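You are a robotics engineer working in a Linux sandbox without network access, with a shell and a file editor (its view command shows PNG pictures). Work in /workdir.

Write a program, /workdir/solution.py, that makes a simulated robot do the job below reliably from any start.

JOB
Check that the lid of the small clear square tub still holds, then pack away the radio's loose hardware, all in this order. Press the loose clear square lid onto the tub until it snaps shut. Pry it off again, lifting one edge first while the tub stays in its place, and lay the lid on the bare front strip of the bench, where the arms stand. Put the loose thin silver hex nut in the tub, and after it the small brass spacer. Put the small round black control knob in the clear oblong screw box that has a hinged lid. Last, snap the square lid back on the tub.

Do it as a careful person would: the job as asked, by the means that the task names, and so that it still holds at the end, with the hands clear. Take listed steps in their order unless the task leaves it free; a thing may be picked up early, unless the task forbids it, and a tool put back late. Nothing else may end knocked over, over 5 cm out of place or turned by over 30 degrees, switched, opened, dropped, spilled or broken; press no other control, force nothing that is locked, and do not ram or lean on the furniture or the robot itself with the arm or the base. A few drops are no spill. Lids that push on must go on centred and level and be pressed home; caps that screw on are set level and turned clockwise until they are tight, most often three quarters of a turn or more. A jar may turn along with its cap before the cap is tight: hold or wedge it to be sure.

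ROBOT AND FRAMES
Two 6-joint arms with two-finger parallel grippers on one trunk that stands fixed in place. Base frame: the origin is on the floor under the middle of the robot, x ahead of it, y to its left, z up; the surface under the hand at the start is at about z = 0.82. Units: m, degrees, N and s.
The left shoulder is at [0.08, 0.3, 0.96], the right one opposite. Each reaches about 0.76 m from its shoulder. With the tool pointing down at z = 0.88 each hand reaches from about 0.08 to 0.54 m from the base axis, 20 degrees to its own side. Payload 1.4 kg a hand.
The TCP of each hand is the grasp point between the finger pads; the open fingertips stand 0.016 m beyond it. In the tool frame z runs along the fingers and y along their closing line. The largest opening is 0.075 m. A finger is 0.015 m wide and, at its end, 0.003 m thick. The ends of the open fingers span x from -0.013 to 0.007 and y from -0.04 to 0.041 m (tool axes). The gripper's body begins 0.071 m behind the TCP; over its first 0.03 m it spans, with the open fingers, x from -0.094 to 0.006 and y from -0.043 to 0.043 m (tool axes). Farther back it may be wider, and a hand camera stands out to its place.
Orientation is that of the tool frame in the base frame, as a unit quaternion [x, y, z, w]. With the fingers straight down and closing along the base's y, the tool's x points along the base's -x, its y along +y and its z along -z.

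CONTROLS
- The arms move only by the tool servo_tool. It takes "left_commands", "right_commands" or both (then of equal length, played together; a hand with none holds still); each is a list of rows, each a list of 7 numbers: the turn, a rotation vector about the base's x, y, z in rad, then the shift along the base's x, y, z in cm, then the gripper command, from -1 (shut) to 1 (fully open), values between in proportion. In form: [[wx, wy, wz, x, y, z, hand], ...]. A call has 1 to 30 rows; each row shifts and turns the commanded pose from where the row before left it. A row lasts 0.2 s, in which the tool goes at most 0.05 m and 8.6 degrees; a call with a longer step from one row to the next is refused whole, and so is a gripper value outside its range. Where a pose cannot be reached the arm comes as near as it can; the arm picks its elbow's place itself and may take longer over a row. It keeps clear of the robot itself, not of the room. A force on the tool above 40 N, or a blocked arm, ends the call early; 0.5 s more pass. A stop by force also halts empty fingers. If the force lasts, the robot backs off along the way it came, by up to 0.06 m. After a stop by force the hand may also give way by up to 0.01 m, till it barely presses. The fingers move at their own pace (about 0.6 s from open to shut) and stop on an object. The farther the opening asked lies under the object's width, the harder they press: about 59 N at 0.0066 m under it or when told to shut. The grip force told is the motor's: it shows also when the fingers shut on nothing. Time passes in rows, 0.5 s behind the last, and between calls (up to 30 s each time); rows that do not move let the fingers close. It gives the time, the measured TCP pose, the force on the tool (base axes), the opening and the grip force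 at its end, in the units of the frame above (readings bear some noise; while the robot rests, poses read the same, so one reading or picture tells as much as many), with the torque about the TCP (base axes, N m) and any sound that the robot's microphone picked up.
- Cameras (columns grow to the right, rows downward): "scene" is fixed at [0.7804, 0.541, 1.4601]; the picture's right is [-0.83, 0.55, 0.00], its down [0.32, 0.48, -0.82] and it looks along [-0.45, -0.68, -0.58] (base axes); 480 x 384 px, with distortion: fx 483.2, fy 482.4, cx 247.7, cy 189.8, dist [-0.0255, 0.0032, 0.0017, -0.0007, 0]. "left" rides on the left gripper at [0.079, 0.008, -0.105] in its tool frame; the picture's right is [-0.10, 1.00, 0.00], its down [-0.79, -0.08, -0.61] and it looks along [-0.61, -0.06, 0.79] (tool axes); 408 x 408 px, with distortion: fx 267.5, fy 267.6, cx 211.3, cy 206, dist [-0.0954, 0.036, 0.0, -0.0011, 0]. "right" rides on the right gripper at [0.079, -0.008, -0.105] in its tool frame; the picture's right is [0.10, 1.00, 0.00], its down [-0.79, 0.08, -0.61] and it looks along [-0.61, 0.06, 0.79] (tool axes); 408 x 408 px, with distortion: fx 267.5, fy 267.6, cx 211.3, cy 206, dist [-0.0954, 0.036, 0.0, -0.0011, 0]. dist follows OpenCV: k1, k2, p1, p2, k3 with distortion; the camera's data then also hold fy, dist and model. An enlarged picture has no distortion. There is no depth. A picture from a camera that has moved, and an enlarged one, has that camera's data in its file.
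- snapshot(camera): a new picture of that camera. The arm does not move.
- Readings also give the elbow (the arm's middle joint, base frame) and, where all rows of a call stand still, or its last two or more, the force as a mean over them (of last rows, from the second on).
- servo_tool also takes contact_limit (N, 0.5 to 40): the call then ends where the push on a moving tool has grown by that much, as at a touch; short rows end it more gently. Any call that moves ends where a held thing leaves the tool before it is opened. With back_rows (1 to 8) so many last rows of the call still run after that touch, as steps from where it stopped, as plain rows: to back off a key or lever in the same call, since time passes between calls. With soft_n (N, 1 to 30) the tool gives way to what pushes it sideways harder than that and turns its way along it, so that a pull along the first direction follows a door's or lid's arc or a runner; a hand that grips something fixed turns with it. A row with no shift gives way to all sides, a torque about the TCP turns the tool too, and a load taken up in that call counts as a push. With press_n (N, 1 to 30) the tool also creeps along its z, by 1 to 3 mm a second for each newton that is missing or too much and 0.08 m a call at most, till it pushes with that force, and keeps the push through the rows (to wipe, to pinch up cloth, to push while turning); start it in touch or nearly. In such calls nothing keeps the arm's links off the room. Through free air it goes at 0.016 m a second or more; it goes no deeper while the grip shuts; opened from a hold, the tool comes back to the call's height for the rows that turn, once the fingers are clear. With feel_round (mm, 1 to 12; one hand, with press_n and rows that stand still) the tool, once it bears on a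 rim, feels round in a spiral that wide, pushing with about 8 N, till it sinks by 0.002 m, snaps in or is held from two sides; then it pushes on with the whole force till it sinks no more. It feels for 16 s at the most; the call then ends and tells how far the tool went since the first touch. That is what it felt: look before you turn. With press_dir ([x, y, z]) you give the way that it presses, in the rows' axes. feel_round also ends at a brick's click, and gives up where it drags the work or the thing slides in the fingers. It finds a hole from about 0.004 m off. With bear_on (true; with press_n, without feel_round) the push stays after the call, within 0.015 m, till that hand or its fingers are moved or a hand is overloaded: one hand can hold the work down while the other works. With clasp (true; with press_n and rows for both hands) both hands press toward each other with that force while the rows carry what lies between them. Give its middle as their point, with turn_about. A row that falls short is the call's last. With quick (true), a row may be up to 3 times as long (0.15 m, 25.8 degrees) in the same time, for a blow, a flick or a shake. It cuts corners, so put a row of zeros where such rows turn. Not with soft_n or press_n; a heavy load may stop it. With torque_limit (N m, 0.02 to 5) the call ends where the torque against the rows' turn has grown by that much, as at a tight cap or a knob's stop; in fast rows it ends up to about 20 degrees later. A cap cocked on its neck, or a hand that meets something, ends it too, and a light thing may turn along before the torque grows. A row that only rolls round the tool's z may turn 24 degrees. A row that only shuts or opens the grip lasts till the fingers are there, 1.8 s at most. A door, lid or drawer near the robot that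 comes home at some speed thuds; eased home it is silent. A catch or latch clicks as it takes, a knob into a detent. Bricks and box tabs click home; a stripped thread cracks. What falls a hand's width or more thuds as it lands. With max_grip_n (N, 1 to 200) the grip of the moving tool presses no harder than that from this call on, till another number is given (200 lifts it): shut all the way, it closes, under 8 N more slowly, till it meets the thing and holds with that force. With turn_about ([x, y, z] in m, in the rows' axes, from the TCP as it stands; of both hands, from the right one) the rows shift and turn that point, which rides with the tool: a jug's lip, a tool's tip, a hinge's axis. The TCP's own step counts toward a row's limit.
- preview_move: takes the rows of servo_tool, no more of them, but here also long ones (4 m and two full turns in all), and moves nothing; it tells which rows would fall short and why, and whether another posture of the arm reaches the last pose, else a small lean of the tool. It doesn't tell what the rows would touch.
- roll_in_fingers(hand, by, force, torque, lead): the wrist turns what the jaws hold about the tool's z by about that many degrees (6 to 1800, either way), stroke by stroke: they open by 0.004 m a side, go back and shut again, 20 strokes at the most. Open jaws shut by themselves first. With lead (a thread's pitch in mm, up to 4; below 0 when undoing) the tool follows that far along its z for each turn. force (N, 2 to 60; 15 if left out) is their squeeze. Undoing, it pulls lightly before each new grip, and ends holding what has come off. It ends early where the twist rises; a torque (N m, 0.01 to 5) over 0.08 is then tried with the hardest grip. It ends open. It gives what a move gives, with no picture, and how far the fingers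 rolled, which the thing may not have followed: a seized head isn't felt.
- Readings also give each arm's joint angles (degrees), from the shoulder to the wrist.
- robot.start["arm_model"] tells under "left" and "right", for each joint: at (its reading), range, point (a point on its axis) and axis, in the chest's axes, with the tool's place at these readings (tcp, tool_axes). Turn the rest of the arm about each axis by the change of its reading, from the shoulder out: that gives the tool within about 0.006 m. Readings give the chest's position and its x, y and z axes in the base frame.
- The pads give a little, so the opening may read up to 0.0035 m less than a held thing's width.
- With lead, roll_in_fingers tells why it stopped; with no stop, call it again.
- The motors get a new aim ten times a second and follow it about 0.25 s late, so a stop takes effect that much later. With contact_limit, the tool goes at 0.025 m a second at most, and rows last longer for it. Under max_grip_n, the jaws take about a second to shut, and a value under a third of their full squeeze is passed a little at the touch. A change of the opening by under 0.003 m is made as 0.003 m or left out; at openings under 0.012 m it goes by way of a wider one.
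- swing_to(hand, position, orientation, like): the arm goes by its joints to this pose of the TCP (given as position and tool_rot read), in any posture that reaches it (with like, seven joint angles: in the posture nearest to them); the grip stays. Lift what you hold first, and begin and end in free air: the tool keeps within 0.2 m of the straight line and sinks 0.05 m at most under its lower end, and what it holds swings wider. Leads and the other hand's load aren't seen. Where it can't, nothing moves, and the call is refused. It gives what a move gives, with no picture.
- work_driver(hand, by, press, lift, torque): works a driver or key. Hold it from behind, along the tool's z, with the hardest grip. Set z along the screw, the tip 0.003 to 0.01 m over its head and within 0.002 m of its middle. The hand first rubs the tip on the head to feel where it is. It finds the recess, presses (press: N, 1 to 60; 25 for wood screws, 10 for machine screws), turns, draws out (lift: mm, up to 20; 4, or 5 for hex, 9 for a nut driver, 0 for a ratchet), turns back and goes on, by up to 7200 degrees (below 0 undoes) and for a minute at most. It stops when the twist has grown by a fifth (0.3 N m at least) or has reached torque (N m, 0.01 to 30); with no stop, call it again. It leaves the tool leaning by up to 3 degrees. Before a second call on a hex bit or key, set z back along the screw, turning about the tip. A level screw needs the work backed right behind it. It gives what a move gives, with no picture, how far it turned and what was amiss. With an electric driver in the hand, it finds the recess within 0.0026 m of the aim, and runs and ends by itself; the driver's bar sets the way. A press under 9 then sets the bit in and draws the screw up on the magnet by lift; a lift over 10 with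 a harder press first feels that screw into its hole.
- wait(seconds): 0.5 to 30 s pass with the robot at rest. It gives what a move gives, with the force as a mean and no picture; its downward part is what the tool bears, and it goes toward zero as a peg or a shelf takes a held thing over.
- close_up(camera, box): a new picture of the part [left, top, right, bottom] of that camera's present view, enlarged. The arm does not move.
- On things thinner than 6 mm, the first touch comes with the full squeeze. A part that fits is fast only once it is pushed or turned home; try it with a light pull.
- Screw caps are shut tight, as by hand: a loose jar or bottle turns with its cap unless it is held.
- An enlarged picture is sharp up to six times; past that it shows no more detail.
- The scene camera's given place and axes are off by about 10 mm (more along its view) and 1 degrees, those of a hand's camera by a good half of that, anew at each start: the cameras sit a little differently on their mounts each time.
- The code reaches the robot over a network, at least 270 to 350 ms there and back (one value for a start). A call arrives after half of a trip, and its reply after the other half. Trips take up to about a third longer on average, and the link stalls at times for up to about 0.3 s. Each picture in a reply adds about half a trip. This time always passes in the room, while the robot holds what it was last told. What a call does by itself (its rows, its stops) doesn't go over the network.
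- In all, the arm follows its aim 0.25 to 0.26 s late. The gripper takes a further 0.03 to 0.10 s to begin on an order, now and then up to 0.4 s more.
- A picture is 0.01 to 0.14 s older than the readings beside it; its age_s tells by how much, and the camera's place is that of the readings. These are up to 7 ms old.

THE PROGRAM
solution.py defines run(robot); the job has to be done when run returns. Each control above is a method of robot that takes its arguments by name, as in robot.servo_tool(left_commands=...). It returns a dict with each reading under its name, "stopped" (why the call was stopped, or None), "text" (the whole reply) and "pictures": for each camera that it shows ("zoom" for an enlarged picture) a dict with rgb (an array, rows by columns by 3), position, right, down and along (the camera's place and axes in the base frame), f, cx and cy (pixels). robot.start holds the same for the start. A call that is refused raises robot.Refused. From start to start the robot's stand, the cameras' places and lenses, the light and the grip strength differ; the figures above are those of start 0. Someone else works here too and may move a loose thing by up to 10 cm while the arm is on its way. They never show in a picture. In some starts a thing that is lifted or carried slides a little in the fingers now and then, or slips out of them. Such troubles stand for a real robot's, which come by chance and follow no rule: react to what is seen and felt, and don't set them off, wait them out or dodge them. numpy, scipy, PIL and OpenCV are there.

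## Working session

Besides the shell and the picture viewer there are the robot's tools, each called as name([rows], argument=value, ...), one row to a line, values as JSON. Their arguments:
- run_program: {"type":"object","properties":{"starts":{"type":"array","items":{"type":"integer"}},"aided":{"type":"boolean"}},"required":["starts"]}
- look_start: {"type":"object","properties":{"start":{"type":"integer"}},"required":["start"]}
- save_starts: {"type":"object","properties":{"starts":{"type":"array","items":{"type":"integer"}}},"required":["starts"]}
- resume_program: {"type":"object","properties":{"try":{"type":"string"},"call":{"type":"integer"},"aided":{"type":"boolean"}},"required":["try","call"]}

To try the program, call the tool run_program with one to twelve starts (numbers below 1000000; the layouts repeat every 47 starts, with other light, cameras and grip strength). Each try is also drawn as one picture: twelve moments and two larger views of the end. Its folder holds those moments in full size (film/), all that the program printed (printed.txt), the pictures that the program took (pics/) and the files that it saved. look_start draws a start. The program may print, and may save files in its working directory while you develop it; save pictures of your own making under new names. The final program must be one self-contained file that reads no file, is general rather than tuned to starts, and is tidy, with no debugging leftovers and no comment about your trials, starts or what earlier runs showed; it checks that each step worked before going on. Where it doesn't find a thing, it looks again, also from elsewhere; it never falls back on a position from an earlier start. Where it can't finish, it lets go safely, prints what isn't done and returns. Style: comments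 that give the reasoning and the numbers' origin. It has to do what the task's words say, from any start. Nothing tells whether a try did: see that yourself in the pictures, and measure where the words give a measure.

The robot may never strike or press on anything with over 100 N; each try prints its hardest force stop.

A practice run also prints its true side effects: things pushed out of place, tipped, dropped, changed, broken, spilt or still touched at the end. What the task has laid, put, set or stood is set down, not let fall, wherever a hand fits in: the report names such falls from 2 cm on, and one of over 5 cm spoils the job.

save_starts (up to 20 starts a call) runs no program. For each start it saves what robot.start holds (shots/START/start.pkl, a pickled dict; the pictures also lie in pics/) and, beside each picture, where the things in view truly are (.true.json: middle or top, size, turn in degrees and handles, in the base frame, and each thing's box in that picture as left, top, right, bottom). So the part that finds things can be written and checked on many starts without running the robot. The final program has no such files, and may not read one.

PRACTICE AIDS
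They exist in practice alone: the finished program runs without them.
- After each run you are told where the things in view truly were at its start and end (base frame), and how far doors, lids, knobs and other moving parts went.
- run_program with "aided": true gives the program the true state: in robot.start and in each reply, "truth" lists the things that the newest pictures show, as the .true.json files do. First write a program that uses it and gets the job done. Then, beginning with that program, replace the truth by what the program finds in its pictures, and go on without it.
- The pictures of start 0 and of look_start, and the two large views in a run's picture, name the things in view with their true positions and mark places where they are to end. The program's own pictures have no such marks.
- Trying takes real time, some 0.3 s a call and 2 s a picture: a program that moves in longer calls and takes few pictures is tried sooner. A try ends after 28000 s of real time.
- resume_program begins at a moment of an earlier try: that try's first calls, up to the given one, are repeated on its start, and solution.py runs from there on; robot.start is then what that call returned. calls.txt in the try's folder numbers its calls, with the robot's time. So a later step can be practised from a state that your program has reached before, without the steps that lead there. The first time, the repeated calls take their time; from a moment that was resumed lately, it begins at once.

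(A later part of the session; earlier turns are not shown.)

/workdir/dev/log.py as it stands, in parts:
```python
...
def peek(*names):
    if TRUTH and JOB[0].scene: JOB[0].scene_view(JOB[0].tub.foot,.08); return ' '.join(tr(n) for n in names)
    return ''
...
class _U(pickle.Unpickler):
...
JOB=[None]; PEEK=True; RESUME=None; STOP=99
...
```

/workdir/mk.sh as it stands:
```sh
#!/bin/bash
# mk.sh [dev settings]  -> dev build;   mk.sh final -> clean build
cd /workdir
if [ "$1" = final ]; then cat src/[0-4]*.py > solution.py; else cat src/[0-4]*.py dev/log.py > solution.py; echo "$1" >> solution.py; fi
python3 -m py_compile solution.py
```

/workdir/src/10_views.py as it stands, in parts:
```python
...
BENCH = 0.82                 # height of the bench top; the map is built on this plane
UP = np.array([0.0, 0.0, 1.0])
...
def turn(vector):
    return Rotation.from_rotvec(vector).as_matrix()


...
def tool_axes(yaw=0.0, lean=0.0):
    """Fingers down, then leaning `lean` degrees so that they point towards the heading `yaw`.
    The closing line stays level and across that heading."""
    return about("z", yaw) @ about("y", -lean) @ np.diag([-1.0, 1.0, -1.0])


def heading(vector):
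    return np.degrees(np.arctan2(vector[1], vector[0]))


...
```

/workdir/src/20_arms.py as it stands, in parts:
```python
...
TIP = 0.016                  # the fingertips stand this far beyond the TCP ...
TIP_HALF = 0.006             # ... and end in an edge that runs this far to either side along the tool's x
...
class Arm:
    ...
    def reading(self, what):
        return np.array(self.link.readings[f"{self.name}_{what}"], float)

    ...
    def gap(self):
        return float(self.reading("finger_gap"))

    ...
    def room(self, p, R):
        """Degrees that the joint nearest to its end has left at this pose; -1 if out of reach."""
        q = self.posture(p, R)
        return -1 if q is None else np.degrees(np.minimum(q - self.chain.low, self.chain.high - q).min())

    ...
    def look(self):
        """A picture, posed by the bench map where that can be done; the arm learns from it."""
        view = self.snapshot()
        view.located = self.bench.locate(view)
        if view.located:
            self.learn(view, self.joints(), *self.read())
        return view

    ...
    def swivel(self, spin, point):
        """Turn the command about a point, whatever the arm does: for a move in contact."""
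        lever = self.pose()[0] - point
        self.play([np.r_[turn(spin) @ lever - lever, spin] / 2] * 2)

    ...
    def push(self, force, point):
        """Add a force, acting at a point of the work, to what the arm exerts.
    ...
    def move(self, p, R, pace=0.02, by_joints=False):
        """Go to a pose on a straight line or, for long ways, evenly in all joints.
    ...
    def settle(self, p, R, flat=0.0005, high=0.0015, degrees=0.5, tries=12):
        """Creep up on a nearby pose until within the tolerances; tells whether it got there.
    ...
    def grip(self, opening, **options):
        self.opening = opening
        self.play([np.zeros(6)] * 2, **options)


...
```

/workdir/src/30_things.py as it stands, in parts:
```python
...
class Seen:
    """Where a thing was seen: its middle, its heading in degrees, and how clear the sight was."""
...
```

```bash
cd /workdir; cat src/30_things.py src/31_parts.py src/35_room.py
```

```text
# ------------------------------------------------------------------ things in pictures

class Seen:
    """Where a thing was seen: its middle, its heading in degrees, and how clear the sight was."""

    def __init__(self, centre, yaw=0.0, score=0.0):
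        self.centre, self.yaw, self.score = np.array(centre, float), yaw, score
        self.rise = np.zeros(3)

    def axes(self):
        return about("z", self.yaw)


def top_down(view, centre, half, step):
    """The view laid onto a level patch, as log brightness (so contrasts are ratios), and its grid."""
    grid = level_grid(np.asarray(centre, float), half, step)
    return np.log(view.sample(view.gray, grid) + 5), grid


class Outline:
    """A rounded rectangle that shows as a bright line (a clear rim) or as a bright face (the lid)."""

    def __init__(self, size, line):
        self.size, self.line = np.array(size), line
        self.straight = self.size - 0.014            # the corners are rounded by 5 to 7 mm

    def answer(self, profile, step):
        """How much each place along axis 0, which runs outwards, looks like this outline."""
        reach = round((0.0015 if self.line else 0.001) / step)
        inner, outer = np.roll(profile, reach, 0), np.roll(profile, -reach, 0)
        return profile - np.maximum(inner, outer) if self.line else inner - outer

    def search(self, view, centre, half):
        """The best place in a level patch. The score, up to 1, is that of its two weakest sides."""
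        step = 0.0005
        top, grid = top_down(view, centre, half + self.size.max() / 2, step)
        top, middle, best = blur(top, 0.8), (len(top) - 1) / 2, Seen(centre, 0, -1)
        for yaw in range(0, 90 if self.size[0] == self.size[1] else 180, 2):
            warp = cv2.getRotationMatrix2D((middle, middle), yaw, 1)
            turned, sides = cv2.warpAffine(top, warp, top.shape), []
            for axis, image in enumerate([turned.T, turned]):
                for sign in (1, -1):
                    # Clipped at a contrast of 10 %, so that a glint counts for no more than an edge.
                    edge = np.clip(self.answer(cv2.blur(image[::sign], (7, 1)), step) / 0.1, -1, 1)
                    edge = cv2.blur(edge, (round(self.straight[1 - axis] / step), 1))
                    edge = np.roll(cv2.dilate(edge, np.ones((3, 1))), -round(self.size[axis] / 2 / step), 0)[::sign]
                    sides.append(edge if axis else edge.T)
            pairs = [sides[i] + sides[j] for i in range(4) for j in range(i)]
            score = np.min(pairs, axis=0) / 2
            _, peak, _, place = cv2.minMaxLoc(score)
            if peak > best.score:
                pixel = cv2.invertAffineTransform(warp) @ [*place, 1]
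                best = Seen(grid[0, 0] + np.r_[pixel * step, 0], yaw, peak)
        return best

    def measure(self, view, centre, axes, window):
        """Points on the outline, near where it is expected, for five pieces of each side.
        Each is (place along the side, side's normal, distance out, contrast) in the thing's plane."""
        step, found = 0.00005, []
        across = np.arange(-window - 0.0015, window + 0.0015, step)
        for normal in np.array([[1, 0], [0, 1], [-1, 0], [0, -1]]):
            along = np.array([-normal[1], normal[0]])
            out, length = abs(normal) @ self.size / 2, abs(along) @ self.straight
            run = np.linspace(-length / 2, length / 2, 200)
            flat = (out + across)[:, None, None] * normal + run[None, :, None] * along
            strip = np.log(view.sample(view.gray, centre + flat @ axes[:, :2].T) + 5)
            profiles = cv2.GaussianBlur(strip.reshape(len(across), 5, -1).mean(axis=2), (1, 0), 0, sigmaY=5)
            if self.line:
                answers = self.answer(profiles, step)
            else:
                answers = np.roll(profiles, 10, 0) - np.roll(profiles, -10, 0)
            answers = answers[30:-30]
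            for place, peak, contrast in zip(run.reshape(5, -1).mean(axis=1), answers.argmax(axis=0), answers.max(axis=0)):
                if contrast > 0.04 and 0 < peak < len(answers) - 1:
                    found.append([place, *normal, across[30 + peak], contrast])
        return np.array(found).reshape(-1, 5)

    def fit(self, view, centre, axes, level=True):
        """Fit the outline in space; its known size gives its distance. Returns its middle, its axes
        and the contrasts of those of the 20 pieces that bear the fit out."""
        for window in (0.003, 0.002, 0.0012):
            found = self.measure(view, centre, axes, window)
            if len(found) < 8:
                return centre, axes, np.zeros(0)
            place, normal, out = found[:, 0], found[:, 1:3], found[:, 3]
            points = normal * self.size / 2 + place[:, None] * normal[:, ::-1] * [-1, 1]
            # A point that stands above the plane shows farther from the camera's foot.
            eye = (view.t - centre) @ axes
            lift = np.sum((points - eye[:2]) * normal, axis=1) / eye[2]
            A = np.c_[normal, lift, lift * points[:, 1], -lift * points[:, 0], -place]
            stay = np.r_[0.01, 0.01, 0.03, np.full(2, 1.0 if level else 0.001), 0.001]
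            x = least_squares(lambda x: np.r_[A @ x - out, x * stay], np.zeros(6),
                              x_scale="jac", loss="cauchy", f_scale=0.0003).x
            centre, axes = centre + axes @ x[:3], axes @ turn(x[3:] * [not level, not level, 1])
        return centre, axes, found[np.abs(A @ x - out) < 0.0004, 4]

    def find(self, view, centre, half):
        """Search and fit. The place is put on the searched plane; `rise` tells how far above that
        plane the outline lies by its size."""
        rough = self.search(view, centre, half)
        middle, axes, pieces = self.fit(view, rough.centre, rough.axes())
        ray = middle - view.t
        seen = Seen(view.t + ray * (centre[2] - view.t[2]) / ray[2], heading(axes[:, 0]),
                    np.sqrt(max(rough.score, 0) * len(pieces) / 20))
        seen.rise = middle - seen.centre
        return seen


TUB_HEIGHT, LID_HEIGHT, BOX_HEIGHT = 0.024, 0.0045, 0.026
TUB_RIM = Outline((0.0589, 0.0589), line=True)       # the middle of the 1 mm wall
LID_FACE = Outline((0.0618, 0.0618), line=False)     # the milky top; the skirt is 63 mm wide
BOX_RIM = Outline((0.080, 0.056), line=True)
LID_SKIRT = Outline((0.0618, 0.0618), line=True)     # the skirt's lower edge, 4 mm under the face


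def fit_tilted_lid(view, centre, axes, pivot):
    """The middle and axes of the lid's face, if it is near this pose but may have slid, and tilted
    about the axis `pivot`; else None.

    Seen aslant, the lid has several parallel edges, and a fit may catch the wrong one. The right
    fit also has the skirt's line where that belongs."""
    best, most = None, 23                            # of 40 pieces; the fingers hide some
    for slide, tilt in sorted(product(range(-6, 7, 2), range(-15, 16, 3)), key=np.linalg.norm):
        middle, face, pieces = LID_FACE.fit(view, centre + UP * slide / 1e3, turn(pivot * np.radians(tilt)) @ axes,
                                            level=False)
        support = len(pieces) + len(LID_SKIRT.measure(view, middle - face[:, 2] * 0.004, face, 0.0008))
        if support > most + 1:
            best, most = (middle, face), support
        if most >= 33:
            break
    return best


def find_nut(view, centre, half):
    """The nut shows as a bright ring, 13.6 mm across, brighter than what lies in and around it."""
    step = 0.0003
    top, grid = top_down(view, centre, half + 0.01, step)
    top, sectors = blur(top, 1.2), []
    for angle in np.radians(np.arange(0, 360, 15)):
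        inner, ring, outer = (np.roll(top, np.round(-radius / step * np.array([np.sin(angle), np.cos(angle)]))
                                      .astype(int), (0, 1)) for radius in (0.005, 0.0068, 0.009))
        sectors.append(np.clip((ring - np.maximum(inner, outer)) / 0.1, -1, 1))
    _, score, _, place = cv2.minMaxLoc(blur(np.mean(sectors, axis=0), 1))
    centre = grid[place[1], place[0]]
    # Along a circle through its six corners, the brightness rises and falls six times.
    angles = np.radians(np.arange(360))
    circles = np.array([0.0072, 0.0075, 0.0078])[:, None, None] * np.c_[np.cos(angles), np.sin(angles), 0 * angles]
    corner = np.angle(view.sample(view.gray, centre + circles).mean(axis=0) @ np.exp(6j * angles)) / 6
    return Seen(centre, np.degrees(corner), score)


def blobs(mask, grid, areas):
    """The convex outlines (x, y in m) of a mask's patches that have an area in the given range."""
    step = grid[0, 1, 0] - grid[0, 0, 0]
    contours, _ = cv2.findContours(mask.astype(np.uint8), cv2.RETR_EXTERNAL, cv2.CHAIN_APPROX_SIMPLE)
    return [(grid[0, 0, :2] + cv2.convexHull(contour)[:, 0] * step).astype(np.float32)
            for contour in contours if areas[0] < cv2.contourArea(contour) * step ** 2 < areas[1]]


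def overlap(a, b):
    """The share of two convex outlines' joint area that both cover."""
    both = cv2.intersectConvexConvex(np.float32(a * 1e3), np.float32(b * 1e3))[0] * 1e-6
    return both / (cv2.contourArea(a) + cv2.contourArea(b) - both)


def cylinder_outline(view, centre, axis, length, radius):
    """The outline that a cylinder has in a view, laid onto the level plane through its middle."""
    across = np.linalg.svd(np.array([axis]))[2][1:]
    angles = np.radians(np.arange(0, 360, 20))
    ring = radius * np.c_[np.cos(angles), np.sin(angles)] @ across
    rays = centre - view.t + np.r_[ring + axis * length / 2, ring - axis * length / 2]
    return cv2.convexHull(np.float32((view.t + rays * (centre[2] - view.t[2]) / rays[:, 2:])[:, :2]))[:, 0]


def best_cylinder(view, outlines, height, length, radius, upright):
    """The outline that is most like a cylinder's; its score is the overlap."""
    best = Seen(np.zeros(3))
    for outline in outlines:
        middle, sides, yaw = cv2.minAreaRect(outline * 1e3)
        centre = np.array([middle[0] / 1e3, middle[1] / 1e3, height])
        for yaw in [0] if upright else (yaw + 90 * (sides[1] > sides[0]) + np.arange(-12, 13, 3)):
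            axis = UP if upright else about("z", yaw)[:, 0]
            score = overlap(outline, cylinder_outline(view, centre, axis, length, radius))
            if score > best.score:
                best = Seen(centre, yaw, score)
    return best


def find_spacer(view, centre, half):
    """The spacer is a rod, 20 by 6 mm, far yellower than the bench in any light."""
    grid = level_grid(centre, half + 0.012, 0.0003)
    red, green, blue = np.log(blur(view.sample(view.rgb, grid), 1) + 5).transpose(2, 0, 1)
    yellow = (red + green) / 2 - blue
    yellow -= np.median(yellow[blue > np.log(6)]) if blue.max() > np.log(6) else 0
    return best_cylinder(view, blobs(yellow > 0.3, grid, (6e-5, 4e-4)), centre[2], 0.02, 0.003, upright=False)


def find_knob(view, centre, half):
    """The knob is a drum, 17 mm wide and 14 mm high, under half as bright as the bench about it."""
    top, grid = top_down(view, centre, half + 0.03, 0.0005)
    around = cv2.medianBlur(np.uint8(top * 40), 121) / 40
    return best_cylinder(view, blobs(blur(top, 1) < around - 0.55, grid, (1.8e-4, 1.2e-3)),
                         centre[2], 0.014, 0.0085, upright=True)


def box_distance(points, centre, half, axes):
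    """How far points lie outside a box; below 0 inside."""
    out = np.abs((points - centre) @ axes) - half
    return np.linalg.norm(np.maximum(out, 0), axis=-1) + np.minimum(out.max(axis=-1), 0)


class Thing:
    """A thing of the job: its size, how it is found and gripped, and where it was last seen."""

    def __init__(self, name, size, level, finder, sure, grips=()):
        self.name, self.size = name, np.array(size)
        self.level = BENCH + level                   # the height at which the finder sees it
        self.finder, self.sure = finder, sure        # `sure` is a score that clutter does not reach
        self.grips = grips                           # (heading of the hand against its own, width)
        self.seen = None

    @property
    def foot(self):
        return np.r_[self.seen.centre[:2], BENCH]

    def spot(self, view, centre=None, half=0.13):
        """What looks most like it in a view, about `centre` or in all of it."""
        centre = view.ground(self.level) if centre is None else centre
        return self.finder(view, np.r_[centre[:2], self.level], half)

    def accept(self, seen):
        if seen.score >= self.sure:
            self.seen = seen
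        return seen.score >= self.sure

    def distance(self, points):
        return box_distance(points, self.foot + UP * self.size[2] / 2, self.size / 2, self.seen.axes())

    def holds(self, point):
        """Whether a point lies within its walls, seen from above."""
        return self.distance(np.r_[point[:2], BENCH + self.size[2] / 2]) < -0.002


# ------------------------------------------------------------------ room to move

def hand_points(gap):
    """Points on the gripper's surface, in tool axes, as measured in pictures of it."""
    points = []
    # A finger is a wedge that widens by 43 degrees towards -x and thickens by 18 degrees.
    for back in np.arange(0, 0.081, 0.004):
        points += product(np.linspace(-min(TIP_HALF + 0.93 * back, 0.08), TIP_HALF, 3),
                          np.outer([-1, 1], gap / 2 + np.array([0, 0.002 + 0.3 * back])).ravel(), [TIP - back])
    wide = max(0.045, gap / 2 + 0.033)               # the open fingers' carriages stand out of the body
    points += product(np.linspace(-0.094, 0.006, 6), np.linspace(-wide, wide, 7), (-0.064, -0.087))
    points += product((0.072, 0.1), (-0.022, 0, 0.022), (-0.101, -0.129))                   # the camera
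    points += [(-0.044 + 0.03 * np.cos(a), 0.03 * np.sin(a), z)                             # the wrist
               for a, z in product(np.arange(0, 6, 0.5), (-0.11, -0.15, -0.19))]
    return np.array(points)


def pinch(point, R):
    """The TCP at which the fingertips reach down to `point` and take what lies there between them.
    A leaning hand has one corner of its tips lowest, and grips near that corner."""
    lowest = min((R @ [side * TIP_HALF, 0, TIP])[2] for side in (-1, 1))
    middle = R @ [np.clip(-R[2, 0] * 0.008, -0.004, 0.004), 0, TIP]
    return point - [middle[0], middle[1], lowest]


def open_ground(view):
    """1 where a view shows bench or mat: the largest patch that is not dark, green or glaring."""
    red, green, blue = np.log(blur(view.rgb, 1) + 5).transpose(2, 0, 1)
    light, green = (red + green + blue) / 3, green - (red + blue) / 2
    light -= np.percentile(light, 70)
    ground = (light > -0.65) & (blur(light, 2) < 0.3) & (green < np.median(green) + 0.08)
    ground = cv2.morphologyEx(ground.astype(np.uint8), cv2.MORPH_OPEN, np.ones((5, 5)))
    _, labels, stats, _ = cv2.connectedComponentsWithStats(ground, connectivity=4)
    return np.float32(labels == 1 + np.argmax(stats[1:, cv2.CC_STAT_AREA]))


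class Clutter:
    """The radio and the other dark things on the bench. Space is free where any view sees through
    it to open ground; the rest counts as filled, up to the radio's height."""
    CELL, HEIGHT = 0.003, 0.048
    CORNER = np.array([0.3, -0.45, BENCH])           # the arms' own plinth lies nearer than this

    def __init__(self, views, loose):
        cells = np.stack(np.meshgrid(np.arange(200), np.arange(300), np.arange(32), indexing="ij"), -1)
        points = self.CORNER + cells * self.CELL
        filled = points[..., 2] < BENCH + self.HEIGHT + 1e-6
        for view in views:
            filled &= view.sample(open_ground(view), points.reshape(200, -1, 3)).reshape(filled.shape) < 0.5
        for thing in loose:                          # these may move, so they are kept track of apart
            filled &= thing.distance(points) > 0.012
        filled = np.logical_or.accumulate(filled[..., ::-1], axis=2)[..., ::-1]
        self.field = (ndimage.distance_transform_edt(~filled) - ndimage.distance_transform_edt(filled)) * self.CELL

    def distance(self, points):
        cells = np.moveaxis((points - self.CORNER) / self.CELL, -1, 0)
        return ndimage.map_coordinates(self.field, cells, order=1, mode="nearest")


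def plan_drop(arm, knob, box, clutter):
    """The joint angles that hold the knob (a point in tool axes) lowest over the box's floor, with
    the hand clear of all else, and the fall that is left then. None if there are none.

    The box stands at the very end of the arm's reach, behind the radio, so this is searched for
    among all postures."""
    hand, axes = hand_points(0.027), box.seen.axes()
    far = np.sign(axes[0, 1])                        # its lid stands open along the far side
    (long, wide, high), thin = box.size / 2, 0.001
    walls = [([side * long, 0, high], [thin, wide, high]) for side in (-1, 1)]
    walls += [([0, side * wide, high], [long, thin, high]) for side in (-1, 1)]
    walls += [([0, far * (wide + 0.01), 0.056], [long, 0.006, 0.03])]
    pan = np.radians(heading(box.foot - arm.chain.points[0])) * np.sign(arm.chain.axes[0, 2])
    error = arm.error(np.r_[pan, np.radians([80, 30, 15, 90, 0])])

    def judge(postures):
        p, R = arm.chain.many(postures.T)
        p, R = p + error[:3], turn(error[3:]) @ R
        points, middle = hand @ R.transpose(0, 2, 1) + p[:, None], p + R @ knob
        inside = box.size[:2] / 2 - 0.0105 - np.abs((middle - box.foot) @ axes)[:, :2]    # wall and knob
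        local = (points - box.foot) @ axes
        gaps = [box_distance(local, *wall, np.eye(3)).min(axis=1) for wall in walls]
        gaps += [clutter.distance(points).min(axis=1), points[..., 2].min(axis=1) - BENCH - 0.002]
        # With the closing line steeper than 35 degrees, the knob could stay on the lower finger.
        short = np.c_[0.004 - np.transpose(gaps), 0.006 - inside, (np.abs(R[:, 2, 1]) - 0.57) * 0.1]
        fall = middle[:, 2] - BENCH - 0.011
        # More room than the least is worth a third of its width in fall.
        spare = np.minimum(inside.min(axis=1), 0.015) + np.minimum(np.min(gaps, axis=0), 0.008)
        return np.maximum(fall, 0.006) - spare / 3, np.maximum(short, 0).sum(axis=1), fall

    # Nearer to straight than 26 degrees, the elbow no longer changes the reach.
    bounds = np.c_[np.r_[pan - 0.3, np.radians([45, 26, -40, 40])], np.r_[pan + 0.3, np.radians([105, 90, 70, 140])]]
    rolls = np.linspace(arm.chain.low[5] + 0.1, arm.chain.high[5] - 0.1, 4)
    found = [differential_evolution(lambda q: np.dot([1, 8, 0], judge(q)), [*bounds, roll], vectorized=True,
                                    updating="deferred", popsize=10, maxiter=150, polish=False, seed=0, tol=0.002)
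             for roll in zip(rolls, rolls[1:])]
    q = min(found, key=lambda result: result.fun).x
    _, short, fall = judge(q[:, None])
    p, R, _ = arm.chain.forward(q)
    return (p + error[:3], turn(error[3:]) @ R, fall[0]) if short[0] < 0.002 else None
```

```bash
cd /workdir; cat runs/017_start24/printed.txt | cut -c1-260 | head -90; grep -n "pop" runs/017_start24/calls.txt | head
```

```text
restored at 145 176.4
   key time_s 178.6
   key chest position [-0.0001, -0.0, 0.9601]
   key chest axes [[1.0, 0.0, 0.0], [0.0, 1.0, 0.0], [0.0, 0.0, 1.0]]
lid on True [412.25 -27.88 845.2 ] -0.20 gr -0.39 sh 0.90 sc 1.00
   truth clear nut tub [0.412, -0.029, 0.832] -91.0 tilt 0 [0.82, 0.844]
   truth clear tub lid [0.412, -0.029, 0.843] -91.0 tilt 0 [0.841, 0.845]
#152 187.3 B hover right [  2.26 -11.13  59.49] deg [-0.47 -0.01  0.02] F [-5.8 -1.  -1.4] T [-0.06  0.05 -0.06] gap 75.1 
B sees True [411.98 -30.04 845.2 ] -0.21 gr -0.21 sh 0.70 sc 1.00
   truth clear nut tub [0.412, -0.029, 0.832] -91.0 tilt 0 [0.82, 0.844]
   truth clear tub lid [0.412, -0.029, 0.843] -91.0 tilt 0 [0.841, 0.845]
#155 190.3 B near right [  7.73 -19.58  19.92] deg [ 0.14 -0.32 -0.03] F [-0.4  0.5  2.8] T [-0.08  0.1  -0.03] gap 75.1 
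#156 190.3 True right [  6.83 -17.52  20.12] deg [ 0.27 -0.31  0.28] F [-0.4  0.5  2.8] T [-0.08  0.1  -0.03] gap 75.1 
True
#158 193.9 B there right [ 0.77 -0.25  0.52] deg [ 0.25  0.58 -0.08] F [-2.5 -1.  -1.2] T [ 0.01 -0.06 -0.01] gap 75.1 
   truth clear nut tub [0.412, -0.029, 0.832] -91.0 tilt 0 [0.82, 0.844]
   truth clear tub lid [0.412, -0.029, 0.843] -91.0 tilt 0 [0.841, 0.845]
#160 196.4 B shut right [ 1.37 -0.46  1.02] deg [ 0.24  0.65 -0.23] F [-1.7 -0.9 -1.2] T [-0.03  0.    0.02] gap 62.3 
   truth clear nut tub [0.415, -0.027, 0.835] -93.0 tilt 5 [0.82, 0.85]
   truth clear tub lid [0.416, -0.027, 0.846] -93.0 tilt 5 [0.841, 0.851]
#162 198.4 A hover left [-0.06 19.08 52.3 ] deg [-0.64 -0.2  -0.19] F [-6.2  3.7 -1.5] T [-0.1  -0.03 -0.05] gap 75.1 
A sees False [413.81 -27.72 845.2 ] -2.67 gr 0.22 sh 0.65 sc 0.88
   truth clear nut tub [0.415, -0.027, 0.835] -93.0 tilt 5 [0.82, 0.85]
   truth clear tub lid [0.416, -0.027, 0.846] -93.0 tilt 5 [0.841, 0.851]
True
#169 205.8 A there left [ 0.89 -0.39 -0.43] deg [-0.14  0.14  0.22] F [ 0.9  0.2 -2.3] T [ 0.04 -0.02  0.01] gap 75.1 
   truth clear nut tub [0.415, -0.027, 0.835] -93.0 tilt 5 [0.82, 0.85]
   truth clear tub lid [0.416, -0.027, 0.846] -93.0 tilt 5 [0.841, 0.851]
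#171 207.8 A shut left [ 1.49 -0.49 -0.35] deg [-0.19  0.04  0.18] F [ 0.1 -0.4  0.7] T [-0.02 -0.02 -0.07] gap 62.1 
   truth clear nut tub [0.415, -0.027, 0.835] -93.0 tilt 5 [0.821, 0.85]
   truth clear tub lid [0.416, -0.027, 0.846] -93.0 tilt 5 [0.841, 0.852]
checkpoint f call 172
#173 210.3 B down right [ 1.33 -1.75 -1.  ] deg [-0.32  0.74 -0.39] F [-1.5  0.2  7.1] T [ 0.21 -0.16 -0.08] gap 62.3 
#174 211.6 roll left [-0.83 -0.67 -1.48] deg [-0.47 -1.46  0.99] F [10.8 -6.6 -0.2] T [0.16 0.73 0.12] gap 62.1 
#174 211.6  right [ 1.37 -1.6  -1.87] deg [-0.63  0.02  0.49] F [-3.6 -0.4  8.2] T [ 0.06 -0.8  -0.17] gap 62.3 
   truth clear nut tub [0.414, -0.026, 0.834] -93.0 tilt 4 [0.82, 0.848]
   truth clear tub lid [0.415, -0.026, 0.845] -92.0 tilt 4 [0.84, 0.849]
   key heard pop
   text: heard: pop
#176 213.5 roll left [-1.22  0.79 -1.16] deg [-0.2  -4.99  1.74] F [ 6.2 -4.3 -0.8] T [0.06 0.48 0.29] gap 62.1 
#176 213.5  right [ 1.77 -0.45 -2.9 ] deg [-0.78 -0.74  1.06] F [-3.4  1.8  7.2] T [ 0.12 -0.45 -0.06] gap 62.1 
   truth clear nut tub [0.414, -0.025, 0.833] -93.0 tilt 2 [0.82, 0.846]
   truth clear tub lid [0.415, -0.025, 0.845] -91.0 tilt 1 [0.843, 0.848]
#178 215.9 roll left [-0.69  2.08  2.01] deg [ -0.07 -10.2    1.32] F [ 5.5 -4.4 -2.1] T [0.2  0.25 0.26] gap 62.1 
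#178 215.9  right [ 1.94  0.03 -2.71] deg [-0.92 -0.03  0.04] F [-2.1  2.   7.5] T [ 0.07 -0.31 -0.22] gap 60.6 
   truth clear nut tub [0.415, -0.024, 0.834] -94.0 tilt 3 [0.82, 0.847]
   truth clear tub lid [0.417, -0.024, 0.849] -92.0 tilt 5 [0.843, 0.854]
#180 218.1 roll left [-0.96  2.77  3.98] deg [ -0.02 -13.98   1.27] F [ 4.2 -3.4 -1.3] T [0.14 0.25 0.4 ] gap 62.1 
#180 218.1  right [ 1.94 -0.07 -2.8 ] deg [-0.93  0.03 -0.11] F [-1.6  1.6  8.9] T [ 0.01 -0.37 -0.22] gap 60.3 
   truth clear nut tub [0.416, -0.024, 0.834] -95.0 tilt 4 [0.82, 0.848]
   truth clear tub lid [0.417, -0.024, 0.851] -92.0 tilt 9 [0.843, 0.859]
#182 219.9 roll left [-2.14  2.62  6.04] deg [ -0.29 -17.88   1.18] F [ 5.  -3.1 -1.2] T [0.1  0.21 0.4 ] gap 62.1 
#182 219.9  right [ 2.03  0.02 -2.71] deg [-1.03  0.24 -0.37] F [-1.3  1.7  7.9] T [ 0.02 -0.3  -0.3 ] gap 60.3 
   truth clear nut tub [0.416, -0.024, 0.834] -95.0 tilt 4 [0.82, 0.849]
   truth clear tub lid [0.416, -0.024, 0.853] -92.0 tilt 13 [0.843, 0.863]
#184 221.8 roll left [-2.98  2.71  7.98] deg [ -0.7  -21.46   1.3 ] F [ 3.9 -4.2 -0.8] T [0.09 0.29 0.44] gap 62.1 
#184 221.8  right [ 2.13 -0.08 -2.71] deg [-1.04  0.3  -0.52] F [-1.4  2.5  7.6] T [-0.01 -0.33 -0.35] gap 60.3 
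   truth clear nut tub [0.417, -0.024, 0.834] -96.0 tilt 5 [0.82, 0.849]
   truth clear tub lid [0.416, -0.024, 0.855] -92.0 tilt 17 [0.844, 0.867]
#186 223.7 roll left [-4.04  2.69 10.05] deg [ -0.78 -25.61   1.17] F [ 4.  -3.6 -0.8] T [0.12 0.31 0.45] gap 62.1 
#186 223.7  right [ 2.44 -0.48 -2.91] deg [-1.05  0.3  -0.52] F [-2.9  1.8  7.9] T [-0.01 -0.34 -0.35] gap 60.3 
   truth clear nut tub [0.418, -0.024, 0.835] -96.0 tilt 5 [0.819, 0.85]
   truth clear tub lid [0.416, -0.024, 0.858] -91.0 tilt 21 [0.844, 0.872]
checkpoint g call 187
```

```bash
cd /workdir; sed -n '/STEP 2/,/Trouble/p' runs/018_start24/printed.txt | cut -c1-240; ls runs/019_start24 runs/019_start24/pics; cat src/10_views.py
```

```text
#74 132s === STEP 2 pry the lid off and lay it on the front strip real 246
   #75 137s at l [419.   11.8 907.9] h-90 l45 tip72.3 miss [ 0.3  1.2 -1.2] [0.4 0.8 0. ]
   #77 137s see shut tub ok 0.81 [419.  -37.8 845.2] y-0.6 rise-1.2 [true [418. -39. 843.] y-91.0 t0 z[0.841, 0.845]]
   #78 142s at r [421.9 -86.4 902.9] h90 l46 tip67.7 miss [ 1.7 -2.   2. ] [-0.2 -0.2  0.3]
   #80 142s see shut tub ok 0.87 [418.6 -38.  845.2] y-0.3 rise-0.6 [true [418. -39. 843.] y-91.0 t0 z[0.841, 0.845]]
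   #92 158s settle l True [ 0.2 -0.1 -0.9] [-0.4 -0.  -0. ]
   #96 164s settle r True [0.5 0.2 0.3] [ 0.1  0.5 -0.2]
   #97 165s grip 0 gap 62.1 l [420.3  -9.5 853.7] h-91 l45 tip18.2 F [ 2.7 -2.2  0.2]
   #98 172s grip 0 gap 62.9 r [421.4 -64.6 846.6] h90 l46 tip11.4 F [ 1.4 -0.2 -0.6]
   #99 173s push r [421.6 -66.8 843.1] h89 l46 tip7.9 F [-4.5 -0.2  9.8]
   #100 175s swivel [ 0.2  0.6 -0.2] [true [419. -38. 832.] y-91.0 t1 z[0.82, 0.844]] [true [419. -38. 843.] y-90.0 t1 z[0.84, 0.846]]
   #102 177s swivel [ 0.1  1.2 -0.1] [true [418. -36. 833.] y-90.0 t3 z[0.82, 0.847]] [true [417. -36. 844.] y-89.0 t3 z[0.84, 0.848]]
   #104 179s swivel [-0.1  1.1  0.2] [true [417. -35. 835.] y-89.0 t6 z[0.82, 0.85]] [true [416. -35. 846.] y-89.0 t6 z[0.84, 0.851]]
   #106 181s swivel [0.  1.2 0.2] [true [416. -35. 837.] y-90.0 t10 z[0.82, 0.854]] [true [414. -35. 847.] y-89.0 t11 z[0.839, 0.855]]
   #108 182s swivel [-0.1  0.9  0.3] [true [416. -35. 838.] y-90.0 t13 z[0.82, 0.857]] [true [413. -35. 849.] y-89.0 t14 z[0.839, 0.859]]
   #110 184s swivel [-0.1  0.8  0.3] [true [415. -36. 841.] y-91.0 t18 z[0.819, 0.862]] [true [412. -36. 851.] y-90.0 t19 z[0.838, 0.863]]
   #112 187s swivel [-0.1  0.6  0.2] [true [417. -36. 843.] y-92.0 t23 z[0.819, 0.866]] [true [412. -36. 853.] y-91.0 t24 z[0.838, 0.868]]
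   #114 189s swivel [-0.1  0.9  0.2] [true [418. -36. 844.] y-92.0 t26 z[0.819, 0.868]] [true [413. -36. 853.] y-91.0 t27 z[0.837, 0.87]]
Trouble while trying to pry the lid off and lay it on the front strip: the lid does not come off.
runs/019_start24:
calls.txt
film
film.png
pics
printed.txt
solution.py

runs/019_start24/pics:
122_zoom.json
122_zoom.png
126_zoom.json
126_zoom.png
128_zoom.json
128_zoom.png
130_zoom.json
130_zoom.png
133_zoom.json
133_zoom.png
135_zoom.json
135_zoom.png
137_zoom.json
137_zoom.png
139_zoom.json
139_zoom.png
141_zoom.json
141_zoom.png
from itertools import product

import cv2
import numpy as np
from scipy import ndimage
from scipy.optimize import differential_evolution, least_squares
from scipy.spatial.transform import Rotation

BENCH = 0.82                 # height of the bench top; the map is built on this plane
UP = np.array([0.0, 0.0, 1.0])


class Failed(Exception):
    """A step cannot be finished; the message says why."""


def turn(vector):
    return Rotation.from_rotvec(vector).as_matrix()


def turn_between(a, b):
    """The rotation vector, in base axes, that takes orientation a to b."""
    return Rotation.from_matrix(b @ a.T).as_rotvec()


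def about(axis, degrees):
    return Rotation.from_euler(axis, degrees, degrees=True).as_matrix()


def tool_axes(yaw=0.0, lean=0.0):
    """Fingers down, then leaning `lean` degrees so that they point towards the heading `yaw`.
    The closing line stays level and across that heading."""
    return about("z", yaw) @ about("y", -lean) @ np.diag([-1.0, 1.0, -1.0])


def heading(vector):
    return np.degrees(np.arctan2(vector[1], vector[0]))


def nearest_angle(angle, wanted, period):
    """The angle equal to `angle` modulo `period` that lies nearest to `wanted`."""
    return wanted + (angle - wanted + period / 2) % period - period / 2


def blur(image, sigma):
    return cv2.GaussianBlur(image, (0, 0), sigma)


# ------------------------------------------------------------------ pictures

class View:
    """A picture with its camera: axes R (right, down, along as columns) and place t."""

    def __init__(self, picture, pose=None):
        self.rgb = picture["rgb"].astype(np.float32)
        self.gray = self.rgb.mean(axis=2)
        self.K = np.array([[picture["f"], 0, picture["cx"]],
                           [0, picture.get("fy", picture["f"]), picture["cy"]], [0, 0, 1.0]])
        self.dist = np.array(picture.get("dist", np.zeros(5)), float)
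        axes = np.c_[picture["right"], picture["down"], picture["along"]]
        self.told = Rotation.from_matrix(axes).as_matrix(), np.array(picture["position"], float)
        self.R, self.t = pose or self.told

    def project(self, points):
        local = (points - self.t) @ self.R
        depth = np.maximum(local[..., 2], 1e-3)
        # The lens model holds only inside the picture; the clip keeps far points outside of it.
        x, y = np.clip(local[..., 0] / depth, -2, 2), np.clip(local[..., 1] / depth, -2, 2)
        k1, k2, p1, p2, _ = self.dist
        r2 = x * x + y * y
        radial = 1 + k1 * r2 + k2 * r2 * r2
        u = x * radial + 2 * p1 * x * y + p2 * (r2 + 2 * x * x)
        v = y * radial + 2 * p2 * x * y + p1 * (r2 + 2 * y * y)
        return np.stack([u * self.K[0, 0] + self.K[0, 2], v * self.K[1, 1] + self.K[1, 2]], -1)

    def sample(self, image, points):
        """Values of an image of this view at a 2-D array of points in space; 0 outside."""
        uv = self.project(points).astype(np.float32)
        return cv2.remap(image, uv[..., 0], uv[..., 1], cv2.INTER_LINEAR)

    def ground(self, z=BENCH):
        """Where the middle of the view meets the plane z. For a hand camera, whose lower half
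        the gripper fills, the middle of the upper half."""
        ray = self.R @ np.linalg.solve(self.K, [self.gray.shape[1] / 2, self.gray.shape[0] * 0.35, 1])
        return self.t + ray * (z - self.t[2]) / min(ray[2], -0.2)


def level_grid(centre, half, step):
    """Points of a level square patch about `centre`: columns run along x, rows along y."""
    ticks = np.arange(-half, half + step / 2, step)
    x, y = np.meshgrid(ticks, ticks)
    return np.stack([x, y, np.zeros_like(x)], -1) + centre


def meet_bench(R, t, rays):
    """Where camera rays meet the bench; R and t may be one pose or one for each ray."""
    world = np.einsum("...ij,...j->...i", R, rays)
    return t[..., :2] + world[:, :2] * (BENCH - t[..., 2:]) / world[:, 2:]


class Speckle:
    """The bench's speckle in one view, as SIFT features of its top-down projection."""
    STEP = 0.0005            # about the hand cameras' pixel on the bench

    def __init__(self, view):
        self.view = view
        grid = level_grid(view.ground(), 0.16, self.STEP)
        top = view.sample(view.gray, grid)
        # Equalise the contrast, and leave out the dark gripper and what lies outside the picture.
        lit = (top > 0.45 * np.percentile(top[top > 0], 80)).astype(np.uint8)
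        detail = (top - blur(top, 5)) / (blur(top, 5) + 10)
        detail /= np.sqrt(blur(detail ** 2, 8)) + 0.01
        points, self.words = cv2.SIFT_create(3000, contrastThreshold=0.02).detectAndCompute(
            np.clip(128 + 40 * detail, 0, 255).astype(np.uint8), cv2.erode(lit, np.ones((15, 15))))
        pixels = np.array([p.pt for p in points]).reshape(-1, 2)
        self.rays = (grid[0, 0] + np.c_[pixels * self.STEP, np.zeros(len(pixels))] - view.t) @ view.R

    def places(self):
        return meet_bench(self.view.R, self.view.t, self.rays)

    def match(self, other):
        """Index pairs of the features that both views show and that lie in one plane."""
        none = np.zeros((0, 2), int)
        if min(len(self.rays), len(other.rays)) < 20:
            return none
        here, there = self.places(), other.places()
        pairs = np.array([(a.queryIdx, a.trainIdx)
                          for a, b in cv2.BFMatcher().knnMatch(self.words, other.words, k=2)
                          if a.distance < 0.8 * b.distance], int).reshape(-1, 2)
        # 6 degrees of reading error at 0.3 m, in both views: more than that is a false match.
        pairs = pairs[np.linalg.norm(here[pairs[:, 0]] - there[pairs[:, 1]], axis=1) < 0.06]
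        if len(pairs) < 20:
            return none
        _, fits = cv2.findHomography(here[pairs[:, 0]] * 1e3, there[pairs[:, 1]] * 1e3, cv2.RANSAC, 0.6)
        return pairs[fits.ravel() > 0] if fits is not None and fits.sum() >= 20 else none


class BenchMap:
    """Speckle features of the bench in a few views whose poses agree with each other.

    The joint readings are off by millimetres and degrees. Any later picture that shows some of the
    same speckle gives its camera's true pose over the bench to a few tenths of a millimetre."""

    def __init__(self):
        self.frames = []
        self.shared = None                           # places on the bench that two views have shown

    def build(self, views):
        """Adjust the views' poses until each speckle lies at one place, seen from all of them."""
        frames = [Speckle(view) for view in views]
        links = [(i, j, a.match(b)[::4]) for i, a in enumerate(frames) for j, b in enumerate(frames[:i])
                 if np.linalg.norm(a.view.ground() - b.view.ground()) < 0.25]
        links = [link for link in links if len(link[2])]
        if not links:
            raise Failed("the hand cameras show no bench texture to measure against")
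        first = np.concatenate([np.full(len(m), i) for i, _, m in links])
        second = np.concatenate([np.full(len(m), j) for _, j, m in links])
        rays1 = np.concatenate([frames[i].rays[m[:, 0]] for i, _, m in links])
        rays2 = np.concatenate([frames[j].rays[m[:, 1]] for _, j, m in links])
        R0, t0 = np.array([v.R for v in views]), np.array([v.t for v in views])

        def poses(x):
            x = x.reshape(-1, 6)
            return turn(x[:, :3]) @ R0, t0 + x[:, 3:]

        def misfit(x):
            R, t = poses(x)
            apart = meet_bench(R[first], t[first], rays1) - meet_bench(R[second], t[second], rays2)
            # As an angle (1 mrad is a quarter pixel), so that a smaller map is no better fit.
            apart /= (t[first, 2:] + t[second, 2:]) / 2 - BENCH
            return np.r_[apart.ravel() / 0.001, (x.reshape(-1, 6) / np.repeat([0.1, 0.01], 3)).ravel()]

        x = least_squares(misfit, np.zeros(6 * len(views)), x_scale="jac").x
        x = least_squares(misfit, x, x_scale="jac", loss="soft_l1", f_scale=2).x
        for view, R, t in zip(views, *poses(x)):
            view.R, view.t = R, t
        self.frames = [frames[i] for i in sorted({*first, *second})]
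        self.shared = np.concatenate([frames[i].places()[m[:, 0]] for i, _, m in links])

    def rescale(self, factor, about_point):
        for frame in self.frames:
            frame.view.t = about_point + (frame.view.t - about_point) * factor

    def locate(self, view):
        """Correct the view's pose by the speckle that it shows. Tells whether that worked."""
        if not self.frames:
            return False
        new = Speckle(view)
        rays, places = [], []
        for frame in sorted(self.frames, key=lambda f: np.linalg.norm(f.view.ground() - view.ground()))[:3]:
            pairs = new.match(frame)
            rays.append(new.rays[pairs[:, 0]])
            places.append(frame.places()[pairs[:, 1]])
        rays, places = np.concatenate(rays), np.concatenate(places)
        # A small or narrow patch of speckle leaves the camera's tilt open.
        if len(rays) < 40 or np.sqrt(np.linalg.eigvalsh(np.cov(places.T))[0]) < 0.008:
            return False
        x = least_squares(lambda x: (meet_bench(turn(x[:3]) @ view.R, view.t + x[3:], rays) - places).ravel(),
                          np.zeros(6), x_scale="jac", loss="soft_l1", f_scale=0.0003).x
        view.R, view.t = turn(x[:3]) @ view.R, view.t + x[3:]
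        return True
```

```bash
cd /workdir; cat > dev/p2.py <<'EOF'
def run(robot):
    u=_U(open('/workdir/runs/018_start24/s2.ck','rb')); u.robot=robot; job,_=u.load(); LINK[0]=job.link; JOB[0]=job; job.link.count=96
    A,B=job.arms; foot=np.array([.4188,-.038,BENCH]); edge=np.array([1.,0,0]); along=np.array([0,1.,0])
    A.slack=np.zeros(6); B.slack=np.zeros(6); job.tub.seen=Seen(foot)
    corner = np.array([TIP_HALF, 0, TIP])
    def hp(roll):
        holder = turn(np.cross(UP, edge) * np.radians(roll)) @ tool_axes(heading(along), 45)
        low, high = edge * 0.03 + UP * LOW, -edge * 0.0315 + UP * 0.0245
        middle = low - holder[:, 1] * ((low - high) @ holder[:, 1]) / 2
        return foot - along * 0.02 + middle - holder @ corner, holder
    p,R=hp(ROLL); print('room',B.room(p,R))
    B.move(p+UP*.003,R,pace=.008); B.look(); B.settle(p,R,flat=.001,high=.001,degrees=1)
    def st(): print('    A',A.reading('wrist_force'),A.reading('wrist_torque')*10,'B',B.reading('wrist_force'),B.reading('wrist_torque')*10,'gapA %.1f gapB %.1f'%(A.gap()*1e3,B.gap()*1e3))
    if BFIRST: B.grip(0.0,max_grip_n=GRIP); print(peek('tub')); A.grip(0.0,max_grip_n=200)
    else: A.grip(0.0,max_grip_n=200); B.grip(0.0,max_grip_n=GRIP)
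    print(peek('tub'), B.reading('grip_force'))
    st()
    B.push(-UP*PUSH,foot+edge*.015-along*.01); st(); job.link.heard=''
    for i in range(7):
        A.swivel(np.cross(edge,UP)*np.radians(2.5),foot-edge*.03+UP*.024); st()
        if 'pop' in job.link.heard: break
    for i in range(2):
        A.swivel(np.cross(edge,UP)*np.radians(4),foot-edge*.03+UP*.024); st()
EOF
./mk.sh "$(cat dev/p2.py)
ROLL=20; GRIP=200; PUSH=10; BFIRST=False; LOW=.004"; python3 - <<'EOF'
import pickle
s=pickle.load(open('/workdir/shots/24/start.pkl','rb'))
print(s['arm_model']['right']['range'], s['arm_model']['right']['axis'])
EOF
cat shots/24/pics/*scene*.true.json | python3 -c "
import json,sys
d=json.load(sys.stdin)
for t in (d if isinstance(d,list) else d.get('things',d)):
    if 'tub' in t['name']: print(t)"
```

```text
[[-148.0, 173.0], [-88.0, 118.0], [0.0, 0.0], [2.0, 175.0], [-88.0, 88.0], [2.0, 178.0], [-118.0, 118.0]] [[0.0, 0.0, 1.0], [0.0035, 1.0, 0.0], [0.0, 0.0, 0.0], [0.0035, 1.0, 0.0], [0.0035, 1.0, 0.0], [-1.0, 0.0035, 0.0027], [-0.0028, -0.0062, -1.0]]
{'name': 'clear nut tub', 'centre': [0.42, -0.04, 0.832], 'size': [0.06, 0.06, 0.024], 'yaw': -90.0, 'tilt': 0, 'foot_top_z': [0.82, 0.844], 'box': [189, 209, 231, 246]}
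{'name': 'clear tub lid', 'centre': [0.35, 0.08, 0.822], 'size': [0.063, 0.063, 0.005], 'yaw': -90.0, 'tilt': 0, 'foot_top_z': [0.82, 0.824], 'box': [209, 175, 249, 200]}
```

resume_program(try="018_start24", call=96, aided=true)

```text
start 24: the program ran to its end; ended at 198 s after 28 calls; force stops 0; side effects: tub lid is still touched; nut tub is still touched; picture: runs/020_start24/film.png
truly, at the start (base frame, m): clear nut tub middle [0.42, -0.04, 0.832], turned -90.0 degrees; thin hex nut middle [0.445, -0.22, 0.821], turned -90.0 degrees; brass spacer middle [0.465, 0.08, 0.823], turned -90.0 degrees; spare control knob middle [0.54, 0.14, 0.827], turned -90.0 degrees; clear screw box middle [0.723, -0.014, 0.834], turned -72.0 degrees; tester's sliding jaw middle [0.584, 0.286, 0.842], slid to -0.0 (shut 0.0, open 0.006); black AA cell middle [0.555, 0.41, 0.829], turned 2.0 degrees; cell tester middle [0.599, 0.32, 0.833], turned -90.0 degrees; purple AA cell middle [0.555, 0.43, 0.829], turned 0.0 degrees; orange AA cell middle [0.555, 0.45, 0.829], turned -2.0 degrees; blue cell tray middle [0.555, 0.46, 0.827], turned -90.0 degrees; clear tub lid middle [0.35, 0.08, 0.822], turned -90.0 degrees; red AA cell middle [0.555, 0.47, 0.829], turned 2.0 degrees; battery pack middle [0.605, -0.207, 0.829], turned -89.0 degrees; back cover middle [0.61, -0.216, 0.824], turned -89.0 degrees; blue AA cell middle [0.555, 0.49, 0.829], turned 0.0 degrees
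truly, at the end (base frame, m): clear nut tub middle [0.413, -0.039, 0.842], turned -93.0 degrees; thin hex nut middle [0.445, -0.22, 0.821], turned -90.0 degrees; brass spacer middle [0.465, 0.08, 0.823], turned -90.0 degrees; spare control knob middle [0.54, 0.14, 0.827], turned -90.0 degrees; clear screw box middle [0.723, -0.014, 0.834], turned -72.0 degrees; clear tub lid middle [0.41, -0.039, 0.852], turned -93.0 degrees; white battery wire middle [0.582, -0.134, 0.842]; black battery wire middle [0.584, -0.134, 0.843]; open radio middle [0.61, -0.044, 0.845], turned -90.0 degrees; battery pack middle [0.605, -0.207, 0.829], turned -89.0 degrees; back cover middle [0.61, -0.216, 0.824], turned -89.0 degrees; silicone work mat middle [0.668, -0.108, 0.822], turned -87.0 degrees; silver hex key middle [0.703, -0.157, 0.822], turned 71.0 degrees; dark hex key middle [0.704, -0.18, 0.822], turned -122.0 degrees; clear screw box lid middle [0.759, -0.002, 0.876], turned to 95.0 degrees (shut 0.0, open 175.0); end frame middle [0.768, -0.106, 0.824], turned -87.0 degrees
truly, parts that move: tester's sliding jaw slides from 0 (shut) to 6 (open) mm: -0 at the start, -0 to -0 on the way, -0 at the end; clear screw box lid turns from 0 (shut) to 175 (open) degrees: 95 at the start, 95 to 95 on the way, 95 at the end
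.8  0.2]
   #104 178s grip 0 gap 62.9 r [423.3 -64.8 848.4] h90 l48 tip13.7 F [-3.2 -0.7  0.6]
[true [419. -39. 833.] y-93.0 t1 z[0.82, 0.845]] 58.5
    A [ 1.4 -1.1  0.4] [0.2 1.3 0.1] B [-3.2 -0.7  0.6] [-0.2 -1.3 -0.2] gapA 62.1 gapB 62.9
   #106 180s push r [424.1 -66.  845.6] h90 l48 tip10.9 F [-5.4  0.   9. ]
    A [ 3.2 -1.4 -0.6] [1.1 1.9 0.4] B [-5.4  0.   9. ] [ 0.6 -3.4 -0.8] gapA 62.1 gapB 62.6
   #107 182s swivel [ 0.1  0.6 -0. ] [true [420. -39. 832.] y-92.0 t0 z[0.82, 0.844]] [true [420. -39. 843.] y-91.0 t1 z[0.84, 0.845]]
    A [ 9.5 -5.  -1.8] [ 0.9  6.3 -0.4] B [-3.9 -0.3  9.7] [ 0.6 -5.   0.4] gapA 62.1 gapB 62.6
   #109 184s swivel [-0.  1. -0.] [true [419. -38. 832.] y-91.0 t1 z[0.82, 0.845]] [true [419. -38. 843.] y-90.0 t1 z[0.84, 0.846]]
    A [ 8.5 -3.9 -0.1] [-0.2  9.6 -0.2] B [-2.8  0.4 10.9] [ 1.5 -7.7  1.4] gapA 62.1 gapB 62.6
   #111 186s swivel [-0.1  1.2  0. ] [true [419. -37. 833.] y-90.0 t1 z[0.82, 0.845]] [true [419. -37. 843.] y-89.0 t2 z[0.84, 0.847]]
    A [ 9.4 -3.8  0. ] [-0.7 12.4  0. ] B [-4.6 -0.5 10. ] [  2.1 -10.2   1.4] gapA 62.1 gapB 62.6
   #113 187s swivel [-0.1  1.4  0.1] [true [419. -36. 833.] y-89.0 t2 z[0.82, 0.846]] [true [418. -36. 844.] y-88.0 t3 z[0.84, 0.847]]
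    A [10.8 -4.4 -0.7] [-0.9 13.6  1.3] B [-3.9 -0.3 10.7] [  2.7 -11.4   0.8] gapA 62.1 gapB 62.6
   #115 189s swivel [-0.1  1.5  0.1] [true [418. -35. 833.] y-89.0 t2 z[0.82, 0.846]] [true [418. -35. 844.] y-88.0 t3 z[0.84, 0.848]]
    A [12.3 -5.8 -2.8] [-1.5 14.7  1.4] B [-3.6 -0.3  9.8] [  1.5 -13.1   1.1] gapA 62.1 gapB 62.6
   #117 192s swivel [-0.1  0.2  0. ] [true [413. -38. 836.] y-92.0 t8 z[0.82, 0.853]] [true [411. -38. 847.] y-92.0 t8 z[0.84, 0.854]]
    A [ 3.1 -0.8  0. ] [-0.6  2.1  0.1] B [ 1.6 -0.7  7.1] [ 0.5 -1.1 -0.3] gapA 62.1 gapB 0.0
   #119 194s swivel [ 0.   0.3 -0. ] [true [413. -38. 838.] y-93.0 t11 z[0.82, 0.856]] [true [411. -38. 849.] y-92.0 t11 z[0.839, 0.858]]
    A [ 2.7 -1.8 -0.3] [ 0.2  2.7 -0.3] B [ 1.9 -0.4  7.3] [ 0.7 -0.7 -0.4] gapA 62.1 gapB 0.0
   #121 196s swivel [ 0.   0.2 -0.1] [true [413. -38. 840.] y-93.0 t15 z[0.82, 0.86]] [true [410. -38. 850.] y-93.0 t15 z[0.839, 0.861]]
    A [ 1.8 -0.1  0. ] [ 0.1  2.5 -0.7] B [ 2.3 -0.3  7.6] [ 0.7 -0.8 -0.1] gapA 62.1 gapB 0.0
   #123 197s swivel [-0.   0.3 -0.1] [true [413. -39. 842.] y-93.0 t19 z[0.819, 0.864]] [true [410. -39. 852.] y-93.0 t19 z[0.838, 0.865]]
    A [ 2.4 -0.1  0.4] [-0.1  3.4 -0.9] B [ 1.7 -0.4  7.1] [ 0.9 -0.8 -0.5] gapA 62.1 gapB 0.0
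```

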